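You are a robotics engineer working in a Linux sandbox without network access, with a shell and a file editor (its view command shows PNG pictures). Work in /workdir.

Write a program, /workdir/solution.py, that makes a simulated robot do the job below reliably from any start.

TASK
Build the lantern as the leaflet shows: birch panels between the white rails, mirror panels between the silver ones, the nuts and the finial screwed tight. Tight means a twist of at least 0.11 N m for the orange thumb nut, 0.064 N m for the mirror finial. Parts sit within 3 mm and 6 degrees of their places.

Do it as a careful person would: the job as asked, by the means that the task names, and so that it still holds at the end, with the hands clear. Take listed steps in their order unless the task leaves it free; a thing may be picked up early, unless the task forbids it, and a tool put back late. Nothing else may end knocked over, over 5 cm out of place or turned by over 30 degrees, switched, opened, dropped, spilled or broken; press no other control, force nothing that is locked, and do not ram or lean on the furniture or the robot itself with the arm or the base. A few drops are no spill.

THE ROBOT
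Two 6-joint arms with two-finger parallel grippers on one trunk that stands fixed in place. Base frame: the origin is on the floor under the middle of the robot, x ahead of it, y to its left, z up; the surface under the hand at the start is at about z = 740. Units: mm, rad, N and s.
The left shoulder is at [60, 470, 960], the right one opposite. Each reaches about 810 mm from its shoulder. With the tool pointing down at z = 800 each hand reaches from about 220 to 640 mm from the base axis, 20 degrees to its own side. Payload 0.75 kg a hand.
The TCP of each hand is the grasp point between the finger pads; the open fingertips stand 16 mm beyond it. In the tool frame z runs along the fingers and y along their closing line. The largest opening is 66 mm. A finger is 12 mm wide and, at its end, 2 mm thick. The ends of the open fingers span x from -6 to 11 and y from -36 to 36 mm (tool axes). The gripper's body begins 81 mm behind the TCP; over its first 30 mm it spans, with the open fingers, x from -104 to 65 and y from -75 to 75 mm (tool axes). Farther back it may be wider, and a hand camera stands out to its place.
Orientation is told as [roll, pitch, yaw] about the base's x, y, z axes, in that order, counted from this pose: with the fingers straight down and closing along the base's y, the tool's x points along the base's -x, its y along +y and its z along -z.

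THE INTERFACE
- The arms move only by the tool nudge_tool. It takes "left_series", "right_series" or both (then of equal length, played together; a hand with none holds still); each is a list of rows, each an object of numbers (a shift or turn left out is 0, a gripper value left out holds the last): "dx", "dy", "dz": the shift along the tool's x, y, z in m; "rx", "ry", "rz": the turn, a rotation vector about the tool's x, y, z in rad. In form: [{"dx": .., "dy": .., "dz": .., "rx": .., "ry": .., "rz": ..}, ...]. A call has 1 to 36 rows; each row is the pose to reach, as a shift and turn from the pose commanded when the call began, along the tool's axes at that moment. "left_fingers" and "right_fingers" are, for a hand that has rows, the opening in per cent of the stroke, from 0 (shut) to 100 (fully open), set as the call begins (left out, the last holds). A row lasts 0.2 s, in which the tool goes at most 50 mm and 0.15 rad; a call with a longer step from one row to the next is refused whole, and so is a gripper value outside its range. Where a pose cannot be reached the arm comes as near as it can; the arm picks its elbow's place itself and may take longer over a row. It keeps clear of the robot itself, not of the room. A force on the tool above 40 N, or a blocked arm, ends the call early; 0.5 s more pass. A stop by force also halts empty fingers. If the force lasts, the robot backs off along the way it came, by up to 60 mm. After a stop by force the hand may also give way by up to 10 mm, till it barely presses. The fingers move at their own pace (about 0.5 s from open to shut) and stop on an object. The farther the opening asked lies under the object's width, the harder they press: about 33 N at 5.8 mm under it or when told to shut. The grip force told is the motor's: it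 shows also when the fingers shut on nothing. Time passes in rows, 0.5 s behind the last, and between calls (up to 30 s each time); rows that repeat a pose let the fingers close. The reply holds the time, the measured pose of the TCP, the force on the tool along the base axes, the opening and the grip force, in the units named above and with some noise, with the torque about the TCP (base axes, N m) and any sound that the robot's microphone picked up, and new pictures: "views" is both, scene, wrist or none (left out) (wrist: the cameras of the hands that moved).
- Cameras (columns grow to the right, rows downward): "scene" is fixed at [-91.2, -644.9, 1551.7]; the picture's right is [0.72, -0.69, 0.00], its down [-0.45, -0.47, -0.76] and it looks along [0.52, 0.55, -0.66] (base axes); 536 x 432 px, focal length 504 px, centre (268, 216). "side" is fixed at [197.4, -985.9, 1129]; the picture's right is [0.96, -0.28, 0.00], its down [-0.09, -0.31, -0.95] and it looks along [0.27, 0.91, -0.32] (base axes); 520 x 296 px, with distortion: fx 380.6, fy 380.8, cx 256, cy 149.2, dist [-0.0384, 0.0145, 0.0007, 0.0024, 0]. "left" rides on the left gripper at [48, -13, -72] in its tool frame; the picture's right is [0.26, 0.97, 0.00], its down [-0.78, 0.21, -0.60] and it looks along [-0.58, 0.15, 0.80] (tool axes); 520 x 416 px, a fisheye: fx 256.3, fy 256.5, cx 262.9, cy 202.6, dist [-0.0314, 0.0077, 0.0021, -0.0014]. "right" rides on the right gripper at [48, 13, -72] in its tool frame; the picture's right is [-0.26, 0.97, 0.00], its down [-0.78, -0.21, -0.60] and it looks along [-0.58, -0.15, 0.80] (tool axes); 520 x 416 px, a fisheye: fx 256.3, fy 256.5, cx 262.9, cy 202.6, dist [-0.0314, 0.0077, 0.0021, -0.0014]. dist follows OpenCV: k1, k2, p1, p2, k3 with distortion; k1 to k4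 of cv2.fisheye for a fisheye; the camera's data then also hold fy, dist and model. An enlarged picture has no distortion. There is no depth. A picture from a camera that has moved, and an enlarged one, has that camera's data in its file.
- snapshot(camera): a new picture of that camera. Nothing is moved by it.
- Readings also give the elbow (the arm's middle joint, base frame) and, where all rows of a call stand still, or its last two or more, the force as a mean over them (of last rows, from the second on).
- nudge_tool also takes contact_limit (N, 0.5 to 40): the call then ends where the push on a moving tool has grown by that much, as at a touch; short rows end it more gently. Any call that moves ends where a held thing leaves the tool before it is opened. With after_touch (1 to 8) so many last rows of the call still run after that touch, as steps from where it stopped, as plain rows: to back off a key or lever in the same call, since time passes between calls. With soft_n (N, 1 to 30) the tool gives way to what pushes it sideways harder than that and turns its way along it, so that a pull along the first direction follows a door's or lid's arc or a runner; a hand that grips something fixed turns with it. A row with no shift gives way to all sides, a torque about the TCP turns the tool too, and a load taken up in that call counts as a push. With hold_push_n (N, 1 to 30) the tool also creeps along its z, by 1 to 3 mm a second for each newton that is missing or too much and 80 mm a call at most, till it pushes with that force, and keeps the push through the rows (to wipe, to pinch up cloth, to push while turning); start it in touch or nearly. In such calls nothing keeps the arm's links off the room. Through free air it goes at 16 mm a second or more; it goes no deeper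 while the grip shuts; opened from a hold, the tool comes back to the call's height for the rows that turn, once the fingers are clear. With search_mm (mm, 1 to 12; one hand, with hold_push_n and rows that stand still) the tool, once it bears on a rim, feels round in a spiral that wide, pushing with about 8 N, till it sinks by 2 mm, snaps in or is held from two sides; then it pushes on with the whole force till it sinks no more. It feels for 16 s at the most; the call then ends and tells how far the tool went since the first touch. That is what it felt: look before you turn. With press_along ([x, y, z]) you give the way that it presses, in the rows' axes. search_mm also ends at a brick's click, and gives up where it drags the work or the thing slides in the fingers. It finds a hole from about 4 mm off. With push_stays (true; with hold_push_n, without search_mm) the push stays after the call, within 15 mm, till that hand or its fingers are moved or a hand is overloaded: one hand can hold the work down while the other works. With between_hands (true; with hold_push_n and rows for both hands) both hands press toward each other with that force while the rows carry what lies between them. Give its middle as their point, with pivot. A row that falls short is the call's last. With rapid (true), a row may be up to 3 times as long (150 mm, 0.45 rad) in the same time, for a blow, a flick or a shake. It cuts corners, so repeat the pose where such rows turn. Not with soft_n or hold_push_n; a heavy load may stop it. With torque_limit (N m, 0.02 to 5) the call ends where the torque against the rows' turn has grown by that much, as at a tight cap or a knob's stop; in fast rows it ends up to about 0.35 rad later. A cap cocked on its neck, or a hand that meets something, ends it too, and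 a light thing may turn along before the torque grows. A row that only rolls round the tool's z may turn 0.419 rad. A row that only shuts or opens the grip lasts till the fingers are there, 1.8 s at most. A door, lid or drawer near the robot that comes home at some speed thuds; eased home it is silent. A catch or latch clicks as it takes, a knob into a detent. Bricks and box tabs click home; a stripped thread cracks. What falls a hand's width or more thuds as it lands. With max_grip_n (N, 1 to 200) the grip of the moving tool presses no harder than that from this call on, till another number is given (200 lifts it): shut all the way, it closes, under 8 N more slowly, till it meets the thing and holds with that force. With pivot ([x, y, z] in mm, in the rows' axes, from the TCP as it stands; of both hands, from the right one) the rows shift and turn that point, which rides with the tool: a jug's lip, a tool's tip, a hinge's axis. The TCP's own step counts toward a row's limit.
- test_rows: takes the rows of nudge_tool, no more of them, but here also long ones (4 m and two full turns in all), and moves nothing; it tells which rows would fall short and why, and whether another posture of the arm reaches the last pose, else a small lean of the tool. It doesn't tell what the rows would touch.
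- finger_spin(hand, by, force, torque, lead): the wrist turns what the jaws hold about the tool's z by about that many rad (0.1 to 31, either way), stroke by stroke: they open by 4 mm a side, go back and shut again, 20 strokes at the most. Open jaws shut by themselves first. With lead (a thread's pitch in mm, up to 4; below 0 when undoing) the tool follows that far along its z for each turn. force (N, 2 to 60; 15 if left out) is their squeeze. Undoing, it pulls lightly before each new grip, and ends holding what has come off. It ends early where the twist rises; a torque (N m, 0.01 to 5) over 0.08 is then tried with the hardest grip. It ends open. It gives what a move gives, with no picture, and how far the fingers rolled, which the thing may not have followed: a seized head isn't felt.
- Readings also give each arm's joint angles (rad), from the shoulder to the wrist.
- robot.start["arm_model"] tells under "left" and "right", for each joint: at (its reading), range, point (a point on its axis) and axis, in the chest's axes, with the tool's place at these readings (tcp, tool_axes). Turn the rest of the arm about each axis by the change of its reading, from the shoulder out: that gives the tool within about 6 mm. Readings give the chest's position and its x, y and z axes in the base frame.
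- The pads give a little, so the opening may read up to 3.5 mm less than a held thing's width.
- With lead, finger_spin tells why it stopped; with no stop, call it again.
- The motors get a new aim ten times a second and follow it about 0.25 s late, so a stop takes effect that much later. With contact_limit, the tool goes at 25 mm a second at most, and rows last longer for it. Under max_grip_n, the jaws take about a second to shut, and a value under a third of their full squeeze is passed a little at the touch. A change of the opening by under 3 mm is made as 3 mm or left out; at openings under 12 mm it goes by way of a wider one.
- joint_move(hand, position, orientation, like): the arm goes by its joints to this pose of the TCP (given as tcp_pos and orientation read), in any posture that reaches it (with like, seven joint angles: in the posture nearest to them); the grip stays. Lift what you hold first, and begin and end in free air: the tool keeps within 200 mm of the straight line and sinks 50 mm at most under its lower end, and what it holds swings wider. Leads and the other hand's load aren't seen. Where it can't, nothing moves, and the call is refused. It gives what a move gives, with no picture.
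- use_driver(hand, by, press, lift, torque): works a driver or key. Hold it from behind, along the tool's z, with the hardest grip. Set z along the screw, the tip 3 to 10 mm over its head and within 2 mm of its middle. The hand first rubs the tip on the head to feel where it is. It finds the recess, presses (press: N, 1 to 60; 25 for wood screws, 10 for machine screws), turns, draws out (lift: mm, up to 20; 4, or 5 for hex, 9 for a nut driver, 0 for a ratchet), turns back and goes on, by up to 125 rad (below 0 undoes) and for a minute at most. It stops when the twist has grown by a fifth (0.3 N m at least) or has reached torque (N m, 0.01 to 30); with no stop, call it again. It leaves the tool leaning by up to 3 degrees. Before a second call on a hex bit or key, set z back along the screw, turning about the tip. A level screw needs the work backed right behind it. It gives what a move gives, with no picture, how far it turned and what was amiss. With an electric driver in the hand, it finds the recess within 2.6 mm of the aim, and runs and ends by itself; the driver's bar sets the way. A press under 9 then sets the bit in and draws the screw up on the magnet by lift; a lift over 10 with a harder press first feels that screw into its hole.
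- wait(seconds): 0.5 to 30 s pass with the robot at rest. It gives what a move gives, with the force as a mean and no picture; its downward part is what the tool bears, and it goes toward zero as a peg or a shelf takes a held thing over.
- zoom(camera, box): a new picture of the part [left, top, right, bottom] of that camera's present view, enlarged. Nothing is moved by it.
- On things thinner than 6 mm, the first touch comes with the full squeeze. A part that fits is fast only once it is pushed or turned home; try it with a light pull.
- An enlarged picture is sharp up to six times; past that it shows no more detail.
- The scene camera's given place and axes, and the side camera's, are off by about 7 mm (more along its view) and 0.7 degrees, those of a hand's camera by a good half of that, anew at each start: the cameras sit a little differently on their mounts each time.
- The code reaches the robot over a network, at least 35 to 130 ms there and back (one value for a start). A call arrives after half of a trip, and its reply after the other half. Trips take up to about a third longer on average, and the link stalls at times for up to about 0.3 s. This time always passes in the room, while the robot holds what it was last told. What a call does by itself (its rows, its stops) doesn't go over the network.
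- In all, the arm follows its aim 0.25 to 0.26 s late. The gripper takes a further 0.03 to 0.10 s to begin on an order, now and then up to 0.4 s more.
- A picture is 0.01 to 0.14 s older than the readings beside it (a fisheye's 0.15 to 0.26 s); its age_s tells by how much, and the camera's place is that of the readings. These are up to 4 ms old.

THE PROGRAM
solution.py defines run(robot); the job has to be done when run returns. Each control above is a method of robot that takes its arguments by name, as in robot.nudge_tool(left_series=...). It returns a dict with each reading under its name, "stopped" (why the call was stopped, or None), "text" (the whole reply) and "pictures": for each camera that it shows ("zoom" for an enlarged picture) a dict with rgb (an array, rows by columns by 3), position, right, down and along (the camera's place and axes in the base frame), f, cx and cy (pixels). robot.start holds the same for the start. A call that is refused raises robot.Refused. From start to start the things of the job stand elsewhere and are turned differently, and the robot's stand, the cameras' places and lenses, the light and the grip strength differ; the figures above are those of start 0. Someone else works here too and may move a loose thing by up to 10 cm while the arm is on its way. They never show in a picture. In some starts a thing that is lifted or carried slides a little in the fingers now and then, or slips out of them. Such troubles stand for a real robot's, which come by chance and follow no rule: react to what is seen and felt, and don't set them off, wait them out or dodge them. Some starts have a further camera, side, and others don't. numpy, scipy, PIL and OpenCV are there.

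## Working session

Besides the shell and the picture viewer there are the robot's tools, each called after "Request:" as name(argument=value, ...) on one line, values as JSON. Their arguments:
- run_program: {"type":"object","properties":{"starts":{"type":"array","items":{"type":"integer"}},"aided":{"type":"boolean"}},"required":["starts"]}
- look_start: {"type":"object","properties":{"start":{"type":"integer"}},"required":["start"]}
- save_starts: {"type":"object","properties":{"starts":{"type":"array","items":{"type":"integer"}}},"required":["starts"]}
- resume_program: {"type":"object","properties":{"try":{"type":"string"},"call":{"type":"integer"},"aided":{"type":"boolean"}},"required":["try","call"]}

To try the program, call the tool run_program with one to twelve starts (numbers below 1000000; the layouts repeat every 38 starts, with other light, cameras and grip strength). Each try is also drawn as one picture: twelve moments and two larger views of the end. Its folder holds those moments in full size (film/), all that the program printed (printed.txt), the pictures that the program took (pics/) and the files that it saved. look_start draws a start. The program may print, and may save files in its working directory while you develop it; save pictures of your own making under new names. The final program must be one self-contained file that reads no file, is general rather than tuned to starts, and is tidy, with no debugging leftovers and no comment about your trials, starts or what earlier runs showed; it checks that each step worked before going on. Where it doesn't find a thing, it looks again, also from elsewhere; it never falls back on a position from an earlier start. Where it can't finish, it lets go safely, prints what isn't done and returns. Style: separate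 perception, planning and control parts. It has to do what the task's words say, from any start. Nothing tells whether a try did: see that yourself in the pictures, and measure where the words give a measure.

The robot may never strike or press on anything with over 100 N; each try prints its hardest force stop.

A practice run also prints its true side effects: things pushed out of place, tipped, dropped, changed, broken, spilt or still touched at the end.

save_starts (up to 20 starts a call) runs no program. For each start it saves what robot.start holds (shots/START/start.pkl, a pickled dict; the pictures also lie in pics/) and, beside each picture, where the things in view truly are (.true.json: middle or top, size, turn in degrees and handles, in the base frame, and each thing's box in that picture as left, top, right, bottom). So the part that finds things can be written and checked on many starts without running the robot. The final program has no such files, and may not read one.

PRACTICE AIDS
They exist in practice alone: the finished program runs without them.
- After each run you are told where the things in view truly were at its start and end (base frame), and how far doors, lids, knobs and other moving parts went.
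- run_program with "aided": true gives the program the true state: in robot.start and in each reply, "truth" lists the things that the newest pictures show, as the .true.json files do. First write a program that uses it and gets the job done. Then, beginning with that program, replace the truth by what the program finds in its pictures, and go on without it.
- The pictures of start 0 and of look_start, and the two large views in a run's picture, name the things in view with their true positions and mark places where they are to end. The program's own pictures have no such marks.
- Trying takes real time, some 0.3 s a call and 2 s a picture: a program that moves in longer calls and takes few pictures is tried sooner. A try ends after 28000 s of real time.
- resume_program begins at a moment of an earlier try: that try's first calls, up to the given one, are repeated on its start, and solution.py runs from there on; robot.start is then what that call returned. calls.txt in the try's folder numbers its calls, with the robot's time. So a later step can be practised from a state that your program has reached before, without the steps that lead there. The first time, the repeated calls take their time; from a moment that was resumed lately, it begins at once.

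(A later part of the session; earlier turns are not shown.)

View /workdir/runs/023_start20/film.png

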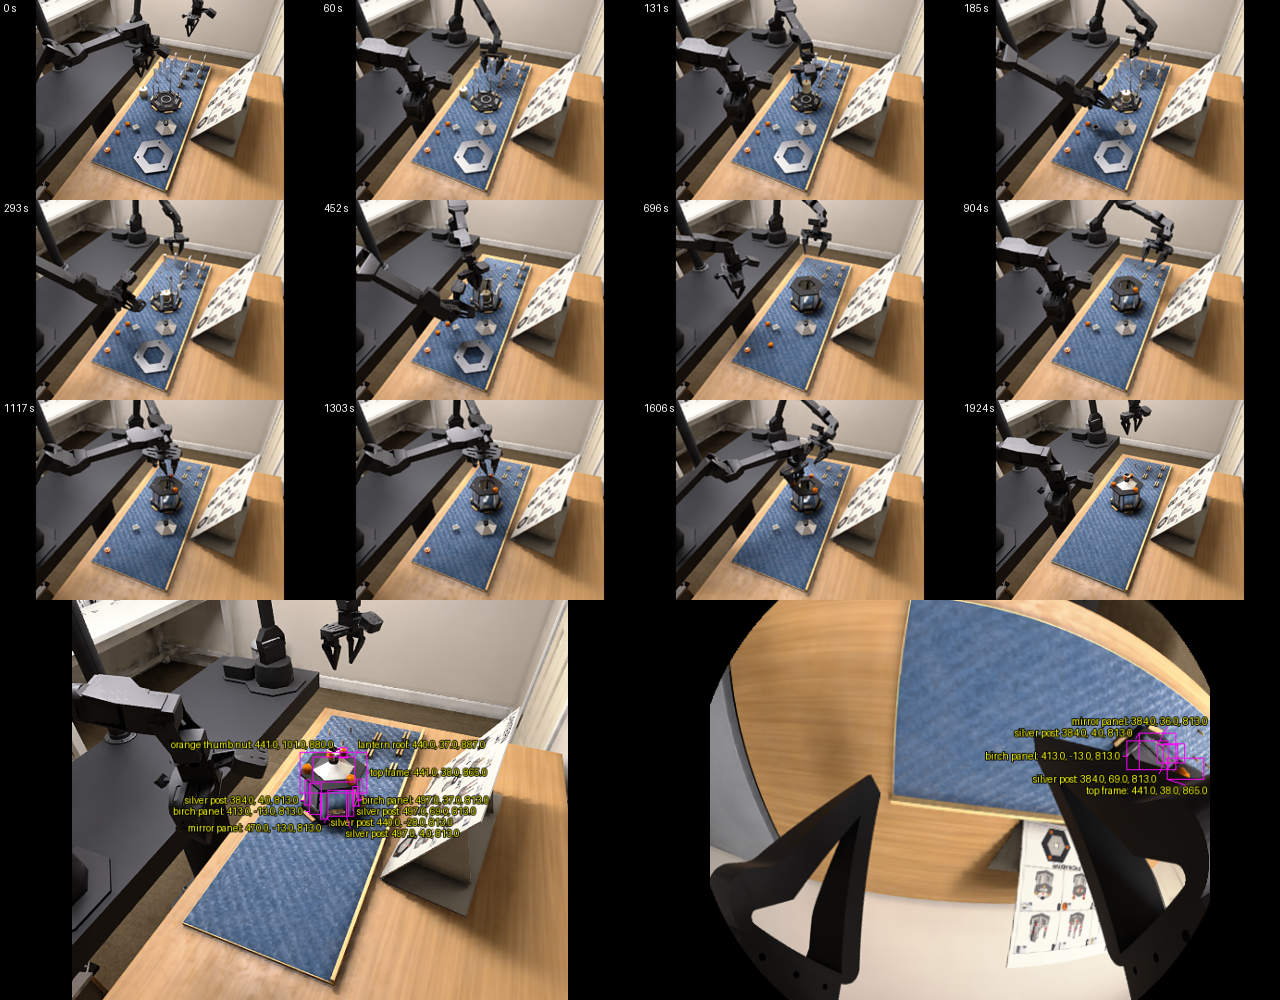

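View /workdir/runs/023_start208/film.png

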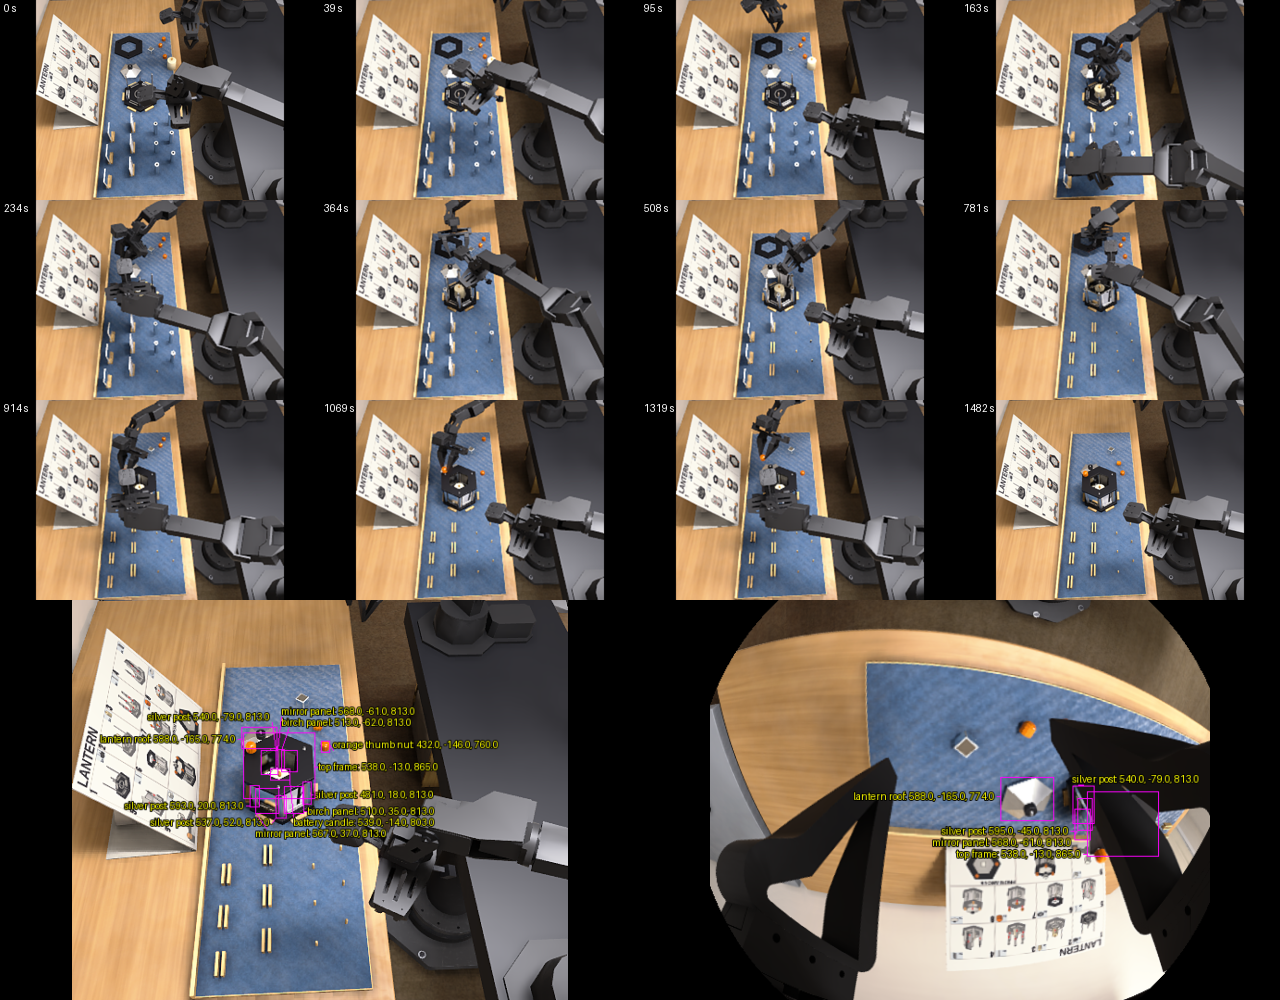

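```bash
cd /workdir && awk '$1>=380 && $1<=515' runs/023_start20/log.txt | grep -v " aim \| travel " | cut -c1-200 | sed 's/  */ /g' | head -120; ls runs/023_start20/film
```

```text
 381 517.0 watch [np.float64(2.3), np.float64(2.3), np.float64(2.1), np.float64(2.1), np.float64(2.0), np.float64(1.9), np.float64(1.6), np.float64(1.3)] None
 384 521.3 anchor left 0.64 783 [-1.2 -0.92 0.63 -0.07 0.09 -0.02]
 385 521.3 anchor right 0.55 708 [ 0.81 1.62 0.01 0.04 -0.01 0.05]
 385 521.3 held mirror panel 0.59 99 [-1.41 -1.77 -1.96] [-0.81 -0.52 -0.84] [0.25 0.25 0.14]
 392 528.4 PECK mirror panel (0, 0) [ 0.7 -0.07 -1.53] [ 0.32 0.01 -0.26]
 393 529.6 lower 12.80 [ 0.32 -0.61 -0.98] [ 0.02 -0.06 -0.4 ] [1.3, -1.4, 7.1]
 399 534.8 anchor left 0.66 996 [-0.5 -0.46 0.91 -0.1 0.09 0.09]
 400 534.8 anchor right 0.47 610 [ 0.05 0.48 -0.12 0.01 0.02 0.05]
 400 534.8 placed mirror panel 0.69 144 [ 0.19 -2.11 0.11 0.68 -0.2 -0.02] [0.4 0.6 0.61]
 400 534.8 CHECKPOINT mirror panel cpu 48.78 wall 1844.09
 400 534.8 PLAN mirror panel right 1.53 20.00 True [-28.2 -48.84 15.8 ] 0.00 0.00 75.00
 403 542.7 anchor left 0.83 78 [-1.16 1.84 -0.83 0.11 0.02 -0.01]
 404 542.7 anchor right 0.54 1049 [ 0.67 -1.53 -0.02 -0. -0.1 0.02]
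 404 542.7 placed mirror panel 0.73 59 [-0.21 -0.19 0.41 0.88 -0.3 -0.29] [0.49 0.93 1.62]
 409 549.4 gripped 3.80 [-1.46 -0.16 -1.39 0.17 -0.08 -0.21] 32.60
 413 557.9 watch [np.float64(0.8), np.float64(0.7), np.float64(-1.7), np.float64(-1.7), np.float64(-1.8), np.float64(-1.8), np.float64(-1.9), np.float64(-2.0)] -inf
 416 563.9 anchor left 0.62 710 [-1.21 -1.05 0.64 -0.08 0.13 -0.11]
 417 563.9 anchor right 0.61 830 [-0.38 -0.01 0.42 -0.02 -0.08 -0.06]
 417 563.9 held mirror panel 0.73 113 [-1.35 -0.41 -1.67] [ 0.01 -0.51 -1.36] [0.37 0.57 0.27]
 424 571.2 PECK mirror panel (0, 0) [ 1.35 -1.27 0.35] [-0.22 -0.14 -0.27]
 426 572.8 anchor left 0.62 672 [ 0.18 -0.29 0.41 -0.04 0.06 0.05]
 427 572.8 anchor right 0.59 863 [-0.16 -0.07 -0.03 -0.03 -0.04 -0.04]
 427 572.8 held mirror panel 0.76 86 [ 0.05 1.14 -0.48] [-0.46 0.78 -0.15] [0.36 0.53 0.21]
 433 578.9 PECK mirror panel (0, 0) [ 0.26 0.01 -0.14] [-1.18 0.71 0.03]
 435 580.5 anchor left 0.62 677 [-0.08 -0.14 0.33 -0.03 0.1 0.13]
 436 580.5 anchor right 0.57 854 [-0.03 -0.32 0.06 -0.03 -0.04 -0.06]
 436 580.5 held mirror panel 0.84 79 [ 0.43 -1.86 -0.51] [ 0.53 -0.9 -0.04] [0.43 0.55 0.23]
 443 587.3 PECK mirror panel (-1.5, 0) [-2.16 -0.1 -7.51] [-1.17 -0.41 -0.7 ]
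 444 588.5 lower 12.80 [ 0.21 -0.14 -0.73] [-0.13 0.17 -0.5 ] [5.6, 6.9, 4.0]
 450 593.8 anchor left 0.60 661 [ 0.05 -0.08 0.41 -0.04 0.08 0.03]
 451 593.8 anchor right 0.51 993 [ 0.21 -0.34 -0.11 -0.02 -0.04 -0.01]
 451 593.8 placed mirror panel 0.72 110 [ 1.19 0.33 -0.22 0.66 -1.15 -0.95] [0.42 0.53 0.16]
 451 593.8 CHECKPOINT mirror panel cpu 52.30 wall 2134.12
 451 593.8 PLAN mirror panel left 0.46 10.00 True [-28.2 48.84 15.8 ] 0.00 0.00 75.00
 453 599.7 seen mirror panel 0.87 0.84 102 [ 0.64 -1.04 -0.9 -0.17 -0.03 0.51]
 458 605.2 gripped 3.80 [0.71 1.32 0.14 0.38 0.09 0.04] 33.20
 461 613.6 watch [np.float64(2.3), np.float64(2.1), np.float64(2.1), np.float64(2.0), np.float64(1.9), np.float64(1.3), np.float64(1.2), np.float64(-1.4)] -inf
 464 619.7 anchor left 0.66 713 [ 0.25 0.3 0.42 -0.07 0.02 -0.31]
 465 619.7 anchor right 0.51 529 [ 0.68 0.55 0.12 0.05 -0.04 0.1 ]
 465 619.7 held mirror panel 0.76 176 [-0.73 -0.36 -1.06] [ 0.11 -0.07 0.59] [0.15 0.13 0.12]
 469 624.7 PECK mirror panel (0, 0) [ 0.95 0.12 -3.44] [-0.42 -0.39 0.13]
 470 626.0 lower 12.80 [ 0.94 -1.05 -0.5 ] [ 0.04 -0.01 0.25] [2.2, -0.3, 11.7]
 476 631.3 anchor left 0.65 1039 [ 0.33 -0.48 0.72 -0.08 0.07 0.28]
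 477 631.3 anchor right 0.45 636 [-0.03 0.1 -0.19 -0.06 0.05 0.07]
 477 631.3 placed mirror panel 0.78 147 [-0.3 -1.06 -0.31 -0.17 -0.18 0.05] [0.32 0.44 0.55]
 477 631.3 CHECKPOINT frame cpu 54.39 wall 2340.17
 477 631.3 PLAN frame right 0.57 20.00 True [ 0. 0. 110.6] 0.00 0.00 7.14
 479 637.8 seen frame 0.95 0.93 249 [-0.75 0.01 -0.53 -0.04 -0.1 0.17]
 484 643.9 gripped 33.80 [-1.26 1.01 -0.27 0.34 0.31 -0.13] 33.00
 487 653.6 watch [np.float64(2.4), np.float64(2.4), np.float64(2.4), np.float64(2.2), np.float64(2.1), np.float64(2.1), np.float64(2.1), np.float64(2.1)] -inf
 490 657.9 anchor left 0.46 649 [ 0.39 0.27 -0.2 0.02 0.01 0.62]
 491 657.9 anchor right 0.55 340 [-0.65 -1.01 0.32 -0.01 -0.04 0.06]
 491 657.9 held frame 0.84 392 [-0.53 -0.05 -2.22] [-0.4 -0.34 0.08] [0.2 0.13 0.25]
 494 662.1 PECK frame (0, 0) [-1.33 0.14 -6.76] [ 1.26 -0.82 0.07]
 495 663.5 lower 107.60 [ 0.41 0.39 -0.11] [-0.22 0.04 0.1 ] [7.7, 10.2, -1.5]
 501 668.5 anchor left 0.54 314 [ 0.74 0.61 -0.39 0.04 -0.03 0.29]
 502 668.5 anchor right 0.64 243 [ 0.01 -0.48 0.08 -0.01 -0.01 -0.03]
 502 668.5 placed frame 0.70 483 [ 1.36 0.68 -0.12 -0.51 0.18 0.01] [0.1 0.11 0.17]
 502 668.5 CHECKPOINT nut cpu 57.12 wall 2538.97
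 502 668.5 PLAN nut right 3.30 30.00 True [ -0. -65.13 119.1 ] 100.00 40.00 8.40
 504 674.3 seen nut 0.87 0.76 68 [-0.07 0.49 -0.27 0.01 -0.09 -1.22]
 511 681.7 gripped 0.00 [ 0.51 -0.63 1.24 -0.18 -0.64 -0.04] 25.60
 512 682.7 TROUBLE the fingers missed the nut
00_0s.png
01_60s.png
02_131s.png
03_185s.png
04_293s.png
05_452s.png
06_696s.png
07_904s.png
08_1117s.png
09_1303s.png
10_1606s.png
11_1924s.png
```

```bash
cd /workdir && awk '$1>=510' runs/023_start208/log.txt | grep -v " aim \| travel " | cut -c1-200 | sed 's/  */ /g' | head -190
```

```text
 510 714.3 lower 12.80 [ 2.04 0.11 -0.31] [-0.37 -0.24 -0.21] [10.4, 8.6, -1.7]
 516 719.5 anchor left 0.63 660 [ 0.46 -0.05 0.05 -0. -0.06 0.24]
 517 719.5 anchor right 0.58 915 [ 0.37 0.59 0.05 0.04 -0.03 -0.17]
 517 719.5 placed mirror panel 0.69 68 [ 1.18 0.24 0.5 -1.19 -1.13 0.12] [0.63 1.41 0.21]
 517 719.5 CHECKPOINT mirror panel cpu 69.43 wall 2527.83
 517 719.5 PLAN mirror panel left 5.44 40.00 True [-28.2 48.84 15.8 ] 0.00 0.00 82.00
 519 728.1 seen mirror panel 0.88 0.60 74 [1.31 1.02 0.4 0.05 0.06 1.25]
 525 734.6 gripped 4.70 [ 1.51 -0.46 1.48 0.38 0.46 0.33] 33.20
 528 740.5 TEXT nudge_tool stopped in row 4 (left hand): the force on the tool passed its limit at 40 N (the readings are from after the stop); the commanded pose is now the measured one stopped in r
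 528 740.5 TROUBLE the left arm was stopped: stopped in row 4 (left hand): the force on the tool passed its limit at 40 N (the readings are from after the stop); the commanded pose is now the measure
 532 744.3 CHECKPOINT mirror panel cpu 72.19 wall 2615.03
 534 748.3 watch [np.float64(2.7), np.float64(2.4), np.float64(2.4), np.float64(2.4), np.float64(2.3), np.float64(2.2), np.float64(2.2), np.float64(2.2)] -inf
 537 754.2 anchor left 0.52 584 [-0.16 2.97 -0.23 0.04 0.01 0.44]
 538 754.2 anchor right 0.61 478 [-1.74 -1.22 -1.32 -0.03 0.17 -0.06]
 538 754.2 held mirror panel 0.68 189 [-3.19 -2.25 1.64] [ 2.39 -0.11 0.01] [0.13 0.11 0.1 ]
 541 758.4 PECK mirror panel (0, 0) [ 2.19 1.41 -6.79] [-1.02 -0.52 -0.37]
 542 759.6 lower 12.80 [ 0.68 -0.31 -1.16] [ 0.04 -0.26 0.28] [9.3, -6.9, 2.3]
 548 765.4 anchor left 0.55 922 [ 0.19 0.38 -0.23 0.05 0.02 -0.02]
 549 765.4 anchor right 0.54 568 [-1.49 -1.2 -1.11 -0.01 0.13 -0.08]
 549 765.4 placed mirror panel 0.72 160 [-0.04 -0.47 -0.7 0.15 -1.82 -0.77] [0.32 0.13 0.09]
 549 765.4 CHECKPOINT frame cpu 73.63 wall 2679.71
 549 765.4 PLAN frame right 1.00 30.00 True [ 0. 0. 110.6] 0.00 0.00 7.60
 551 771.9 seen frame 0.92 0.90 196 [ 0.13 -1.09 2.12 -0.03 0.26 0.39]
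 557 779.1 gripped 33.80 [ 3.69 1.07 0.64 0.8 -0.7 0.4 ] 32.80
 560 789.1 watch [np.float64(2.7), np.float64(2.6), np.float64(2.5), np.float64(2.5), np.float64(2.5), np.float64(2.5), np.float64(2.4), np.float64(2.3)] -inf
 563 792.8 anchor left 0.53 578 [-0.22 0.05 -0.78 0.06 -0.02 0.29]
 564 792.8 anchor right 0.56 310 [ 0.14 1.2 0.15 0.03 -0.01 0.04]
 564 792.8 held frame 0.72 342 [ 2.59 -0.99 2.77] [-0.26 0.79 0.47] [0.12 0.09 0.13]
 580 807.8 PECK frame (0, 0) [ 7.22 0.38 -1.93] [-2.88 -2.25 -2.4 ]
 582 809.6 anchor left 0.50 443 [ 0.06 0.3 -0.59 0.05 -0.02 0.02]
 583 809.6 anchor right 0.57 262 [ 0.4 0.39 0.06 -0. -0.01 0.06]
 583 809.6 held frame 0.70 359 [-0.16 0.44 2.9 ] [3.24 1.93 0.46] [0.11 0.08 0.15]
 591 817.8 PECK frame (0, 0) [ 1.96 -0.43 0.53] [-0.6 -0.58 -1.01]
 593 819.4 anchor left 0.53 404 [-0.05 0.17 -0.49 0.04 -0.02 0.01]
 594 819.4 anchor right 0.67 264 [ 0.49 0.82 0.22 0.01 -0.03 0.05]
 594 819.4 held frame 0.73 362 [ 0.28 -0.34 0.16] [0.65 0.42 0.04] [0.11 0.08 0.15]
 601 826.4 PECK frame (-1.5, 0) [ 0.51 0.75 -8.34] [-1.46 -1.75 -0.24]
 602 827.8 lower 107.60 [ 1.12 -0.28 0.11] [-0.01 -0.16 -0.3 ] [7.3, 4.9, 2.5]
 608 833.1 anchor left 0.67 232 [ 0.1 0.15 -0.22 0.03 0. -0.09]
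 609 833.1 anchor right 0.63 239 [ 0.27 0.69 0.17 0.02 -0.01 0.06]
 609 833.1 placed frame 0.85 448 [ 1.14 0.79 -0.12 -0.24 -0.13 -0.12] [0.09 0.11 0.28]
 609 833.1 CHECKPOINT nut cpu 77.49 wall 2948.68
 609 833.1 PLAN nut right 4.87 40.00 True [ -0. -65.13 119.1 ] 70.00 10.00 8.66
 611 839.7 seen nut 0.89 0.81 66 [ -1.93 0.31 2.17 -0.04 0.06 -99.44]
 611 839.7 TROUBLE the nut has moved
 615 845.7 CHECKPOINT nut cpu 78.66 wall 2973.09
 615 845.7 PLAN nut right 4.87 40.00 True [ -0. -65.13 119.1 ] 70.00 10.00 8.66
 617 848.4 seen nut 0.76 0.64 68 [ 0.4 0.83 0.29 0.11 0.08 -0.46]
 627 858.1 gripped 20.20 [ 0.69 -2.45 2. -0.29 -0.49 1.21] 33.00
 630 868.0 watch [np.float64(1.3), np.float64(1.2), np.float64(1.0), np.float64(1.0)] -inf
 633 872.1 anchor left 0.71 456 [ 0.23 -0.37 0.42 -0.03 0.05 0.22]
 634 872.1 anchor right 0.62 376 [-0.01 -0.11 0.6 -0.04 -0.05 -0.01]
 634 872.1 held nut 0.83 59 [-1.88 0.55 2.3 ] [ 0.23 0.7 -0. ] [0.35 0.3 0.12]
 649 886.1 PECK nut (0, 0) [3.63 0.49 0.06] [-1.66 3.09 -4.35]
 651 890.1 PULL 2.68
 652 890.8 PULL 16.42
 654 894.4 anchor left 0.71 451 [ 0.14 -0.09 0.09 -0. 0.04 0.21]
 655 894.4 anchor right 0.71 350 [-1.05 -0.92 0.36 -0. -0.02 -0.07]
 655 894.4 held nut 0.73 64 [-0.63 0.75 0.46] [ 0.46 1.69 -0.05] [0.48 0.37 0.15]
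 664 902.9 PECK nut (0, 0) [ 1.65 -1.18 0.81] [-0.68 1.57 -2.21]
 666 906.8 PULL 10.67
 668 910.6 anchor left 0.72 453 [ 0.62 -0.27 0.2 -0.02 0.02 0.18]
 669 910.6 anchor right 0.71 334 [-0.62 -0.93 0.83 -0.02 -0.06 -0.06]
 669 910.6 held nut 0.85 61 [ 0.64 -0.47 0.18] [-0.41 -3.93 0.03] [0.47 0.37 0.16]
 677 918.5 PECK nut (-1.5, 0) [ 0.42 0.58 -0.36] [-0.56 1.55 -1.56]
 679 922.2 PULL 3.23
 680 923.0 PULL 10.00
 682 926.6 anchor left 0.23 456 [-0.66 0.63 0.75 -0.05 0.02 0.2 ]
 683 926.6 anchor right 0.42 367 [ 0.55 3.13 1.44 0.03 -0.13 0.04]
 683 926.6 held nut 0.92 60 [ 0.16 -0.56 -0.32] [-0.44 -0.07 0.07] [0.86 0.59 0.59]
 698 940.1 PECK nut (1.3, 0) [ 6.71 -1.49 0.28] [-0.36 1.68 -4.95]
 700 941.9 anchor left 0.60 457 [-0.13 1.54 0.27 0.02 0.06 0.92]
 701 941.9 anchor right 0.58 368 [-0.29 0.04 0.39 0.01 -0.04 -0.08]
 701 941.9 held nut 0.79 58 [0.11 0.17 0.37] [ 0.49 -0.26 -0.02] [0.39 0.33 0.16]
 713 953.0 PECK nut (-0.7, 1.3) [ 1.43 -0.21 -0.51] [-0.08 3.5 -2.8 ]
 715 956.9 PULL 1.87
 716 957.7 PULL 9.40
 718 961.2 anchor left 0.26 461 [-1.72 -0.51 1.93 -0.15 0.08 0.32]
 719 961.2 anchor right 0.40 369 [ 0.49 1.79 1.6 -0.05 -0.14 0.29]
 719 961.2 held nut 0.84 57 [-1.09 -0.16 -0.17] [-0.47 -0.14 0.02] [0.88 0.6 0.6 ]
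 734 974.4 PECK nut (-0.7, -1.3) [ 4.24 -4.07 9.08] [-1.1 3.21 -3.89]
 736 976.2 anchor left 0.22 464 [ 0.86 -4.07 0.54 -0.09 -0.02 0.22]
 737 976.2 anchor right 0.40 394 [ 1.84 1.19 1.5 -0.03 -0.15 -0.27]
 737 976.2 held nut 0.85 55 [-1.53 0.03 1.14] [0.25 1.56 0.02] [0.98 0.65 0.64]
 740 979.9 PECK nut (0.7, 1.3) [ 3.43 -1.33 8.54] [-1.63 0.67 0.63]
 742 981.5 anchor left 0.23 459 [ 2.46 -3.94 0.2 -0.07 -0.03 0.34]
 743 981.5 anchor right 0.44 379 [ 2.84 0.64 1.96 -0.07 -0.2 -0.33]
 743 981.5 held nut 0.91 54 [-0.37 -0.01 0.15] [-0.19 0.23 0.01] [1.06 0.67 0.64]
 758 994.4 PECK nut (0.7, -1.3) [ 3.39 -3.23 9.76] [-2.91 1.72 -0.51]
 760 996.1 anchor left 0.27 466 [-1.42 -2.52 1.16 -0.11 0.02 -0.39]
 761 996.1 anchor right 0.41 362 [ 2.66 1.43 1.09 -0.03 -0.11 0.05]
 761 996.1 held nut 0.91 55 [0.37 0.04 0.66] [ 1.03 -1.7 0.01] [1.12 0.7 0.65]
 763 999.0 TROUBLE the nut doesn't go into its place
 767 1002.1 CHECKPOINT nut cpu 86.62 wall 4243.93
 768 1006.8 watch [np.float64(2.5), np.float64(2.3), np.float64(2.3), np.float64(2.3), np.float64(2.1), np.float64(2.0), np.float64(1.9), np.float64(1.8)] -inf
 772 1011.6 held nut 0.96 52 [ 0.42 0.58 -0.33] [-2.27 -0.91 -0.05] [1.25 0.65 0.48]
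 773 1013.8 lower 15.18 [ 1.24 0.58 12.69] [ 0.28 0.24 -0.13] [-8.4, -5.9, 1.8]
 774 1015.3 lower -3.00 [3.91 0.38 0.79] [-0.53 0.28 0.45] [-4.2, -4.8, 9.1]
 781 1020.5 placed nut 0.38 128 [ 3.53 0.6 -0.37 -0.75 0.73 -0.01] [0.92 1.23 0.55]
 785 1030.2 anchor right 0.41 644 [ 1.54 -2.31 0.52 -0.03 -0.05 0.63]
 787 1032.4 anchor right 0.48 595 [ 0.91 -4.36 1.52 -0.08 -0.15 0.22]
 789 1034.5 anchor right 0.44 637 [ 1.91 -3.45 2.93 -0.12 -0.29 -0.35]
 791 1036.5 anchor right 0.44 326 [ 3.97 -4.15 1.35 -0.09 -0.15 0.86]
 791 1036.5 cand nut 1.76 0.51 0.85 0.73 198 [-165. 30. 10.] 0.00 True
 791 1036.5 cand nut 1.27 0.32 0.77 0.63 124 [-112. -112. 42.] 48.94 True
 791 1036.5 cand nut 0.91 0.21 0.60 0.50 183 [-45. 59. 11.] 90.00 True
 791 1036.5 cand nut 0.76 0.19 0.51 0.38 173 [-54. 65. 27.] 45.76 True
 791 1036.5 found nut 0.52 [-165.05 30.63 0. ] 1.00 1 81.85
 791 1036.5 found nut 0.46 [-164.88 30.12 0. ] 1.00 0 -0.63
 791 1036.5 missing {}
 791 1036.5 CHECKPOINT nut cpu 97.78 wall 4359.64
 791 1036.5 PLAN nut right 4.92 40.00 True [ -0. -65.13 119.1 ] 70.00 10.00 8.66
 794 1052.7 seen nut 0.81 0.77 64 [-0.15 0.82 0.84 0.08 0.06 0.12]
 799 1058.7 gripped 19.80 [ 0.31 0.4 -0.95 0.35 -0.66 0.18] 33.20
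 802 1068.8 watch [np.float64(1.3), np.float64(1.3), np.float64(1.1), np.float64(1.0)] -inf
 805 1072.8 anchor left 0.26 466 [-0.94 -2.7 1.4 -0.15 0.01 -0.51]
 806 1072.8 anchor right 0.42 398 [ 3.14 0.83 0.94 -0.05 -0.1 -0.03]
 806 1072.8 held nut 0.92 63 [ 0.22 0.17 -0.17] [ 0.74 0.91 -0. ] [1.15 0.7 0.61]
 815 1081.8 PECK nut (0, 0) [ 1.54 -1.37 9.16] [-0.38 -0.2 0.27]
 817 1083.4 anchor left 0.27 462 [ 1.86 -3.17 2.11 -0.21 0.02 0.02]
 818 1083.4 anchor right 0.38 376 [ 2.98 -1.79 1.27 -0.06 -0.13 1.09]
 818 1083.4 held nut 0.81 62 [ 1.05 -0.16 -0.22] [-0.7 -0.35 -0. ] [1.22 0.73 0.71]
 832 1095.5 PECK nut (0, 0) [ 3.34 -0.86 10.47] [ 0.15 -0.47 -0.82]
 834 1097.0 anchor left 0.22 459 [ 1.34 -2.61 -0.13 -0.01 -0.02 0.22]
 835 1097.0 anchor right 0.46 392 [ 2.97 -0.02 1.36 -0.07 -0.14 2.12]
 835 1097.0 held nut 0.94 69 [ 1.02 -0.01 -1.22] [-0.58 0.08 0.01] [1.24 0.73 0.69]
 846 1106.7 PECK nut (-1.5, 0) [ 1.48 -0.43 8.52] [-1.07 -0.75 -0.08]
 848 1108.2 anchor left 0.19 462 [ 0.23 -3.37 0.23 -0.04 -0.01 -0.46]
 849 1108.2 anchor right 0.41 395 [ 2.45 -0.38 1.33 -0.05 -0.13 1.97]
 849 1108.2 held nut 0.88 69 [0.41 0. 0.01] [ 0.35 -0.1 -0. ] [1.28 0.74 0.71]
 863 1120.6 PECK nut (1.3, 0) [ 0.69 -7.19 10.35] [-1.05 1.81 -0.61]
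 865 1122.4 anchor left 0.20 473 [ 1.83 -9.2 0.41 -0.07 -0.01 0.61]
 866 1122.4 anchor right 0.39 398 [ 3.66 -3.26 1. -0.08 -0.11 1.62]
 866 1122.4 held nut 0.87 71 [ 0.52 -0. -1.16] [ 0.07 -0.21 -0. ] [1.32 0.75 0.74]
 877 1132.5 PECK nut (-0.7, 1.3) [1.26 0.35 9.05] [-0.89 0.53 -0.33]
 879 1134.0 anchor left 0.22 461 [ 2.53 -3. 0.4 -0.05 -0.01 0.92]
 880 1134.0 anchor right 0.44 406 [ 3.53 -0.25 1.52 -0.05 -0.14 1.21]
 880 1134.0 held nut 0.86 71 [ 0.29 0.04 -0.5 ] [ 0.29 -0.08 0. ] [1.34 0.76 0.74]
 894 1145.9 PECK nut (-0.7, -1.3) [2.91 2.01 9.16] [-0.99 0.64 -1.02]
 896 1147.5 anchor left 0.23 458 [ 2.05 -1.9 -0.12 0. -0.02 1.19]
 897 1147.5 anchor right 0.44 397 [ 2.9 1.26 1.48 -0.06 -0.14 1.28]
 897 1147.5 held nut 0.85 72 [ 0.2 -0.06 -0.18] [-0.04 -0.27 -0.01] [1.36 0.76 0.75]
 912 1160.7 PECK nut (0.7, 1.3) [ 1.74 -3.16 9. ] [-0.49 1.55 -0.39]
 914 1162.3 anchor left 0.23 471 [ 1.59 -6.22 0.55 -0.07 -0.01 0.71]
 915 1162.3 anchor right 0.38 405 [ 1.99 -2.81 1.94 -0.07 -0.19 1.85]
 915 1162.3 held nut 0.88 72 [ 0.23 -0.04 -0.39] [-0.26 -0.55 0. ] [1.38 0.77 0.75]
 930 1175.0 PECK nut (0.7, -1.3) [ 0.76 -5.73 9.35] [-1.04 0.53 -1.11]
 932 1176.6 anchor left 0.24 476 [ 0.99 -8.17 0.17 -0.03 -0.01 0.07]
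 933 1176.6 anchor right 0.38 423 [ 4.13 -2.38 1.18 -0.06 -0.12 1.76]
 933 1176.6 held nut 0.85 72 [ 0.38 -0.07 -0.59] [-0.47 -0.53 0.01] [1.41 0.77 0.77]
 935 1179.3 TROUBLE the nut doesn't go into its place
 939 1182.9 CHECKPOINT nut cpu 105.42 wall 6106.86
 940 1184.3 watch [np.float64(2.3), np.float64(2.0), np.float64(2.0), np.float64(2.0), np.float64(1.6)] 2.17
 942 1185.4 anchor left 0.19 476 [-0.78 -6.78 0.51 -0.06 -0. -2.56]
 943 1185.4 anchor right 0.32 403 [ 1.96 -3.62 0.68 -0.02 -0.07 -0.55]
 943 1185.4 held nut 0.79 75 [ 0.34 -0.39 -0.43] [-1.11 -1.2 -0.02] [1.4 0.78 0.71]
 948 1191.2 PECK nut (0, 0) [-0.24 -6.65 9.88] [-0.22 -0.19 -0.23]
 950 1192.9 anchor left 0.24 476 [ 0.64 -10.09 -0.3 0.01 -0.02 -1.15]
 951 1192.9 anchor right 0.43 395 [ 2.38 -8.7 1.7 -0.05 -0.18 -0.1 ]
 951 1192.9 held nut 0.87 76 [ 0.13 -0.2 -0.65] [-0.97 -0.15 0.01] [1.43 0.79 0.76]
 966 1205.3 PECK nut (0, 0) [-2.7 0.66 1.82] [ 0.05 1.02 -1.98]
 968 1206.9 anchor left 0.49 453 [ 1.55 2.02 2.17 -0.24 0.05 -1.29]
 969 1206.9 anchor right 0.56 380 [-0.43 -0.36 1. -0.04 -0.08 -0.01]
 969 1206.9 held nut 0.75 79 [-0.21 0.71 -3.34] [1.45 6.65 0.3 ] [0.32 0.26 0.17]
 973 1211.7 TEXT nudge_tool stopped in row 1 (right hand): the held thing left the tool; the commanded pose is now the measured one stopped in row 1 (right hand): the held thing left the tool; the com
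 973 1211.7 TROUBLE the nut slipped out of the fingers
 980 1217.5 anchor right 0.53 524 [-0.46 -1.95 0.16 -0.08 -0.01 -0.07]
 982 1219.2 anchor right 0.56 619 [-1.53 -2.17 -0.85 -0.05 0.14 -0.12]
 984 1221.0 anchor right 0.56 451 [-0.67 -2.45 0.17 -0.09 0. -0.14]
 986 1222.8 anchor right 0.55 376 [-0.28 -1.51 0.27 -0.04 -0.03 -0.09]
 986 1222.8 cand nut 1.43 0.41 0.73 0.57 196 [-107. -116. 45.] 0.00 True
 986 1222.8 cand nut 0.75 0.21 0.50 0.25 195 [ 48. -176. 0.] 0.00 True
 986 1222.8 found nut 0.13 [-107.11 -116.42 34.59] 1.00 1 -4.10
 986 1222.8 missing {}
 986 1222.8 CHECKPOINT nut cpu 118.70 wall 6575.94
 986 1222.8 PLAN nut right 4.52 40.00 True [ -0. -65.13 119.1 ] 80.00 20.00 8.66
 988 1239.2 seen nut 0.85 0.73 66 [ 0.25 -0.26 0.05 0.05 0.11 9.78]
 993 1245.3 gripped 19.60 [-1.45 0.52 -0.53 -0.57 -0.8 -0.28] 33.30
 995 1252.1 watch [np.float64(1.3), np.float64(1.2), np.float64(1.0), np.float64(1.0)] 1.56
 997 1253.1 anchor left 0.63 463 [ 0.82 -1.73 1.01 -0.1 -0.03 0.39]
 998 1253.1 anchor right 0.55 401 [ 0.51 -0.99 -0.02 -0.06 -0.03 -0.11]
 998 1253.1 held nut 0.82 66 [-0.5 0.73 -2.36] [ 0.37 2.65 -0. ] [0.37 0.21 0.14]
1013 1266.8 PECK nut (0, 0) [ 6.77 -4.63 18.54] [ 4.61 -5.24 -4.01]
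1015 1268.6 anchor left 0.63 462 [ 0.06 -0.96 0.81 -0.06 -0.01 0.3 ]
1016 1268.6 anchor right 0.62 353 [-0.28 -1.24 0.17 0.01 -0.03 -0.08]
1016 1268.6 held nut 0.85 118 [ -1.17 3.91 -20.17] [ 0.52 0.96 -0. ] [0.27 0.2 0.14]
1022 1275.4 PECK nut (0, 0) [-0.77 -0.82 -0.63] [ 0.2 1.43 -0.12]
1024 1279.2 PULL 4.28
1025 1280.1 PULL 9.95
1027 1283.8 anchor left 0.68 462 [ 0.08 -0.22 0.79 -0.06 -0.01 0.09]
```

```bash
cd /workdir && awk '($1>=517 && $1<=535) || ($1>=560 && $1<=602) || ($1>=628 && $1<=700)' runs/023_start208/log.txt | grep -v "anchor" | cut -c1-170 | sed 's/  */ /g'; cat src/k_control.py
```

```text
 517 719.5 placed mirror panel 0.69 68 [ 1.18 0.24 0.5 -1.19 -1.13 0.12] [0.63 1.41 0.21]
 517 719.5 CHECKPOINT mirror panel cpu 69.43 wall 2527.83
 517 719.5 PLAN mirror panel left 5.44 40.00 True [-28.2 48.84 15.8 ] 0.00 0.00 82.00
 518 728.1 travel left 7 7.87 True
 519 728.1 seen mirror panel 0.88 0.60 74 [1.31 1.02 0.4 0.05 0.06 1.25]
 521 730.8 aim left [ 0.9 0. -3.45] 17.71
 522 731.5 aim left [0.85 0. 0.85] 3.71
 523 732.3 aim left [0.5 0. 0.75] 10.40
 525 734.6 gripped 4.70 [ 1.51 -0.46 1.48 0.38 0.46 0.33] 33.20
 527 739.2 travel right 4 13.20 True
 528 740.5 TEXT nudge_tool stopped in row 4 (left hand): the force on the tool passed its limit at 40 N (the readings are from after the stop); the commanded pose is now
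 528 740.5 TROUBLE the left arm was stopped: stopped in row 4 (left hand): the force on the tool passed its limit at 40 N (the readings are from after the stop); the com
 532 744.3 CHECKPOINT mirror panel cpu 72.19 wall 2615.03
 533 747.5 travel left 5 32.46 False
 534 748.3 watch [np.float64(2.7), np.float64(2.4), np.float64(2.4), np.float64(2.4), np.float64(2.3), np.float64(2.2), np.float64(2.2), np.float64(2.2)] -inf
 535 751.7 travel right 7 9.31 True
 560 789.1 travel right 10 29.96 True
 560 789.1 watch [np.float64(2.7), np.float64(2.6), np.float64(2.5), np.float64(2.5), np.float64(2.5), np.float64(2.5), np.float64(2.4), np.float64(2.3)] -inf
 561 791.6 travel left 3 13.47 True
 564 792.8 held frame 0.72 342 [ 2.59 -0.99 2.77] [-0.26 0.79 0.47] [0.12 0.09 0.13]
 565 795.0 aim right [-1.94 0. 2.06] 1.77
 566 795.7 aim right [-0.27 0. -0.62] 5.15
 567 796.5 aim right [-2.44 0. 4.07] 4.29
 568 797.2 aim right [-2.54 0. -1.26] 5.69
 569 798.0 aim right [0.99 0. 2.63] 6.20
 570 798.8 aim right [-3.01 0. 1.57] 4.52
 571 799.5 aim right [-3.13 0. -0.49] 4.07
 572 800.4 aim right [2.86 0. 2.17] 7.12
 573 801.2 aim right [-2.74 0. -1.6 ] 5.73
 574 802.0 aim right [-2.32 0. 2.26] 7.55
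 575 802.8 aim right [ 1.46 0. -0.01] 7.89
 576 803.6 aim right [-2.89 0. -0.5 ] 9.56
 577 804.4 aim right [-1.32 0. 0.83] 9.51
 580 807.8 PECK frame (0, 0) [ 7.22 0.38 -1.93] [-2.88 -2.25 -2.4 ]
 583 809.6 held frame 0.70 359 [-0.16 0.44 2.9 ] [3.24 1.93 0.46] [0.11 0.08 0.15]
 584 811.7 aim right [-1.5 0. 0.04] 5.23
 585 812.5 aim right [-1.31 0. 1.01] 6.57
 586 813.2 aim right [0.14 0. 1.07] 6.45
 587 814.0 aim right [-1.41 0. -0.26] 7.66
 588 814.9 aim right [-1.22 0. -0.29] 7.20
 589 815.7 aim right [-1.29 0. 0.34] 6.19
 590 816.4 aim right [-0.29 0. 0.35] 6.25
 591 817.8 PECK frame (0, 0) [ 1.96 -0.43 0.53] [-0.6 -0.58 -1.01]
 594 819.4 held frame 0.73 362 [ 0.28 -0.34 0.16] [0.65 0.42 0.04] [0.11 0.08 0.15]
 595 821.0 aim right [-1.71 0. 1.49] 3.33
 596 821.9 aim right [-0.66 0. 0.89] 7.82
 597 822.6 aim right [ 0.57 0. -2.96] 7.85
 598 823.4 aim right [-2.85 0. 1.72] 7.41
 599 824.2 aim right [-1.3 0. 1.09] 6.13
 600 825.0 aim right [0.43 0. 0.67] 6.23
 601 826.4 PECK frame (-1.5, 0) [ 0.51 0.75 -8.34] [-1.46 -1.75 -0.24]
 602 827.8 lower 107.60 [ 1.12 -0.28 0.11] [-0.01 -0.16 -0.3 ] [7.3, 4.9, 2.5]
 629 862.7 travel left 3 6.75 True
 630 868.0 travel right 10 19.26 True
 630 868.0 watch [np.float64(1.3), np.float64(1.2), np.float64(1.0), np.float64(1.0)] -inf
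 631 871.2 travel left 3 5.85 True
 634 872.1 held nut 0.83 59 [-1.88 0.55 2.3 ] [ 0.23 0.7 -0. ] [0.35 0.3 0.12]
 635 874.1 aim right [-5.22 0. 1.8 ] 2.98
 636 874.9 aim right [0.09 0. 0.48] 3.54
 637 875.6 aim right [-1.75 0. 2.75] 6.65
 638 876.4 aim right [0.12 0. 1.91] 6.94
 639 877.3 aim right [-1.17 0. -0.09] 8.29
 640 878.0 aim right [0.13 0. 2.53] 9.42
 641 878.9 aim right [-3.11 0. -1.91] 10.10
 642 879.7 aim right [-2.63 0. 1.98] 9.77
 643 880.4 aim right [-0.05 0. 2.81] 8.26
 644 881.2 aim right [-4.03 0. 0.54] 7.71
 645 881.9 aim right [0.06 0. 1.43] 8.30
 646 882.7 aim right [-2.14 0. 0.67] 8.31
 647 883.4 aim right [-1.18 0. 1.71] 9.83
 649 886.1 PECK nut (0, 0) [3.63 0.49 0.06] [-1.66 3.09 -4.35]
 651 890.1 PULL 2.68
 652 890.8 PULL 16.42
 655 894.4 held nut 0.73 64 [-0.63 0.75 0.46] [ 0.46 1.69 -0.05] [0.48 0.37 0.15]
 656 895.9 aim right [-3.47 0. 1.27] 4.05
 657 896.7 aim right [ 2.32 0. -1.05] 10.41
 658 897.4 aim right [-3.41 0. 1.93] 10.62
 659 898.2 aim right [-1.74 0. 1.99] 10.30
 660 899.1 aim right [ 1.71 0. -1.25] 9.77
 661 900.0 aim right [-3.41 0. 1.87] 8.69
 662 900.7 aim right [-1.39 0. 1.97] 8.17
 663 901.5 aim right [ 0.5 0. -0.1] 8.30
 664 902.9 PECK nut (0, 0) [ 1.65 -1.18 0.81] [-0.68 1.57 -2.21]
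 666 906.8 PULL 10.67
 669 910.6 held nut 0.85 61 [ 0.64 -0.47 0.18] [-0.41 -3.93 0.03] [0.47 0.37 0.16]
 670 912.5 aim right [-1.89 0. 0.92] 3.51
 671 913.4 aim right [-0.6 0. 2.08] 0.47
 672 914.1 aim right [0.35 0. 1.29] 6.10
 673 914.9 aim right [ 1.14 0. -0.88] 7.07
 674 915.6 aim right [-0.08 0. 1.54] 6.97
 675 916.4 aim right [0.35 0. 1.33] 7.39
 676 917.1 aim right [0.31 0. 0.54] 7.63
 677 918.5 PECK nut (-1.5, 0) [ 0.42 0.58 -0.36] [-0.56 1.55 -1.56]
 679 922.2 PULL 3.23
 680 923.0 PULL 10.00
 683 926.6 held nut 0.92 60 [ 0.16 -0.56 -0.32] [-0.44 -0.07 0.07] [0.86 0.59 0.59]
 684 927.9 aim right [-9.43 0. -0.11] 7.15
 685 929.0 aim right [8.51 0. 1.42] 7.72
 686 929.8 aim right [-4.77 0. 0.27] 6.40
 687 930.8 aim right [-0.57 0. 2.97] 7.59
 688 931.5 aim right [0.45 0. 0.77] 4.91
 689 932.3 aim right [ 0.72 0. -0.11] 6.93
 690 933.0 aim right [-4.37 0. 1.5 ] 6.56
 691 933.8 aim right [-3.16 0. 1.77] 1.93
 692 934.7 aim right [1.77 0. 0.68] 4.70
 693 935.5 aim right [-4.45 0. 1.48] 3.71
 694 936.3 aim right [-2.45 0. 0.34] 5.91
 695 937.0 aim right [4. 0. 0.82] 5.90
 696 937.8 aim right [-2.85 0. 1.02] 6.56
 698 940.1 PECK nut (1.3, 0) [ 6.71 -1.49 0.28] [-0.36 1.68 -4.95]


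# ======================================================================
# Control: the arms
# ======================================================================

def stopped_by_twist(reply):
    return "torque grew" in (reply["stopped"] or "")


class Link:
    """Passes calls on to the robot and keeps the newest readings."""

    def __init__(self, robot):
        self.robot, self.reply = robot, robot.start

    def call(self, name, **arguments):
        try:
            reply = getattr(self.robot, name)(**arguments)
        except self.robot.Refused as refusal:
            raise Trouble("the robot refused %s: %s" % (name, refusal))
        if "left_tcp_pos" in reply:
            self.reply = reply
        return reply

    def pose(self, side):
        roll, pitch, yaw = self.reply[side + "_orientation"]
        return shift(*self.reply[side + "_tcp_pos"]) @ turn_z(yaw) @ turn_y(pitch) @ turn_x(roll) @ TOOL_DOWN

    def joints(self, side):
        """The joints' readings, refined by the reading of the tool's pose."""
        q = np.delete(self.reply[side + "_joint angles"], 2)
        weights = 1 / np.r_[[0.17] * 3, [0.8e-3] * 3]
        slopes = jacobian(side, q) * weights[:, None]
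        miss = to_twist(inverse(forward(side, q)) @ self.pose(side)) * weights
        return q + np.linalg.solve(slopes.T @ slopes + np.eye(6) / 0.6e-3 ** 2, slopes.T @ miss)


class Play:
    """How far each joint rests from its command: it sags, and friction holds it back.

    `bearing` is 1 or -1 for a joint that is being dragged one way or the other.
    """

    SAG = np.array([0, 3.0, 2.2, 6., 6., 6.]) * 1e-3
    FRICTION = np.array([1.5, 3., 6., 4., 4., 5.]) * 1e-3
    FRICTION_UNDER_LOAD = np.array([0, 1.7, 0, 0, 0, 0]) * 1e-3
    TAKE_UP = 1.2e-3

    def __init__(self, side):
        self.side, self.bearing = side, np.zeros(6)

    def lag(self, q):
        torques = weight_torques(self.side, q)
        return self.SAG * torques - self.bearing * (self.FRICTION + self.FRICTION_UNDER_LOAD * np.abs(torques))

    def command(self, previous, q):
        """The command that takes the joints on from one posture to the next."""
        self.bearing = np.clip(self.bearing + (q - previous) / self.TAKE_UP, -1, 1)
        return q - self.lag(q)


class Drive:
    """Moves one arm so that its joints' readings follow a path.

    The robot takes steps from its last command, so that command is kept count of. After a stop it
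    is only guessed, and the drive isn't `sure` till it is restarted.
    """

    ROW_TIME, ROW_STEP, SPIN = 0.2, np.array([49, 0.147]), 0.68

    def __init__(self, link, side):
        self.link, self.side, self.play = link, side, Play(side)
        self.goal = self.command = self.q
        self.sure = False

    @property
    def q(self):
        return self.link.joints(self.side)

    @property
    def opening(self):
        return self.link.reply[self.side + "_gripper_width"]

    def _rest_at(self, q):
        self.play.bearing[:] = 0
        self.goal, self.command = q, q - self.play.lag(q)

    def restart(self, q):
        """Commands a posture outright. For free air."""
        self._rest_at(q)
        aim = forward(self.side, self.command)
        r = aim @ TOOL_DOWN
        orientation = [np.arctan2(r[2, 1], r[2, 2]), -np.arcsin(r[2, 0]), np.arctan2(r[1, 0], r[0, 0])]
        reply = self.link.call("joint_move", hand=self.side, position=aim[:3, 3].tolist(),
                               orientation=[float(angle) for angle in orientation], like=np.insert(q, 2, 0).tolist())
        self.sure = not reply["stopped"]

    def timed(self, path, speed, spin):
        """One posture a row along a path, gently gaining and losing speed."""
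        path = np.array([self.goal] + list(path))
        path = np.vstack([path[:1]] + [np.linspace(a, b, 2 + int(np.abs(b - a).max() / 0.08))[1:]
                                       for a, b in zip(path, path[1:])])
        tools = [forward(self.side, q) for q in path]
        steps = np.c_[[gap(a, b) for a, b in zip(tools, tools[1:])], np.abs(np.diff(path, axis=0)).max(1)]
        limits = np.array([speed, spin, 1.6 * spin]) * self.ROW_TIME
        rows = np.r_[0, np.cumsum((steps / limits).max(1) + 1e-9)]
        for count in itertools.count(max(1, int(rows[-1]))):
            middles = np.arange(count) + 0.5
            paces = np.minimum(1, np.minimum(middles / 1.5, (count - middles) / 2))
            if paces.sum() >= rows[-1]:
                marks = np.cumsum(paces) / paces.sum() * rows[-1]
                return list(np.array([np.interp(marks, rows, column) for column in path.T]).T)

    def _nudge(self, twists, opening=None, **options):
        rows = [dict(zip(("dx", "dy", "dz", "rx", "ry", "rz"), (twist / [1e3, 1e3, 1e3, 1, 1, 1]).tolist()))
                for twist in twists]
        if opening is not None:
            options[self.side + "_fingers"] = float(np.clip(100 * opening / STROKE, 0, 100))
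        reply = self.link.call("nudge_tool", **{self.side + "_series": rows}, **options)
        if reply["stopped"]:
            self._rest_at(self.q)
            self.sure = False
        if stopped_by_twist(reply):
            self.command = self.goal  # What the hand holds keeps it from sagging.
        return reply

    def send(self, postures, **options):
        """Plays one posture a row. Returns the last reply; after a stop the rest is left out."""
        commands = [self.play.command(*pair) for pair in zip([self.goal, *postures], postures)]
        self.goal = postures[-1]
        return self._command(commands, **options)

    def _command(self, commands, **options):
        aims, self.command = [forward(self.side, self.command)], commands[-1]
        for command in commands:
            aim = forward(self.side, command)
            parts = int(max(np.array(gap(aims[-1], aim)) / self.ROW_STEP) / (3 if options.get("rapid") else 1)) + 1
            aims += [blend(aims[-1], aim, part / parts) for part in range(1, parts + 1)]
        while True:
            twists = [to_twist(inverse(aims[0]) @ aim) for aim in aims[1:37]]
            twists = list(itertools.takewhile(lambda twist: np.linalg.norm(twist[3:]) < 2.9, twists))
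            reply, aims = self._nudge(twists, **options), aims[len(twists):]
            if reply["stopped"] or len(aims) == 1:
                return reply

    def follow(self, path, speed=220., spin=None, wait=0, rest=0, **options):
        """Follows a path of postures. It may wait for some rows before that, and rest for some after."""
        spin = spin or min(self.SPIN, speed / 90)
        if spin > self.SPIN:
            options["rapid"] = True
        postures = self.timed(path, speed, spin)
        return self.send([self.goal] * wait + postures + postures[-1:] * rest, **options)

    def work_fingers(self, opening, **options):
        return self._nudge([np.zeros(6)], opening, **options)

    def trim(self, step, rows=1):
        """Turns some joints by a small step from where they are, and lets the others rest.

        A joint that has stuck harder than expected gets its step on top of its last command.
        """
        self.goal, self.play.bearing = self.q + step, np.sign(step)
        expected, further = self.goal - self.play.lag(self.goal), self.command + step
        end = np.where(step * (further - expected) > 0, further, expected)
        slack = np.sign(step) * np.maximum(abs(end - self.command) - abs(step), 0)
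        start = np.where(step == 0, end, self.command + slack)
        return self._command(list(np.linspace(start, end, rows + 1)[1:]))

    def relax(self):
        """Takes any push off, by commanding the posture that the arm is in."""
        self.play.bearing[:] = 0
        self.goal = self.q
        return self.send([self.goal])
```

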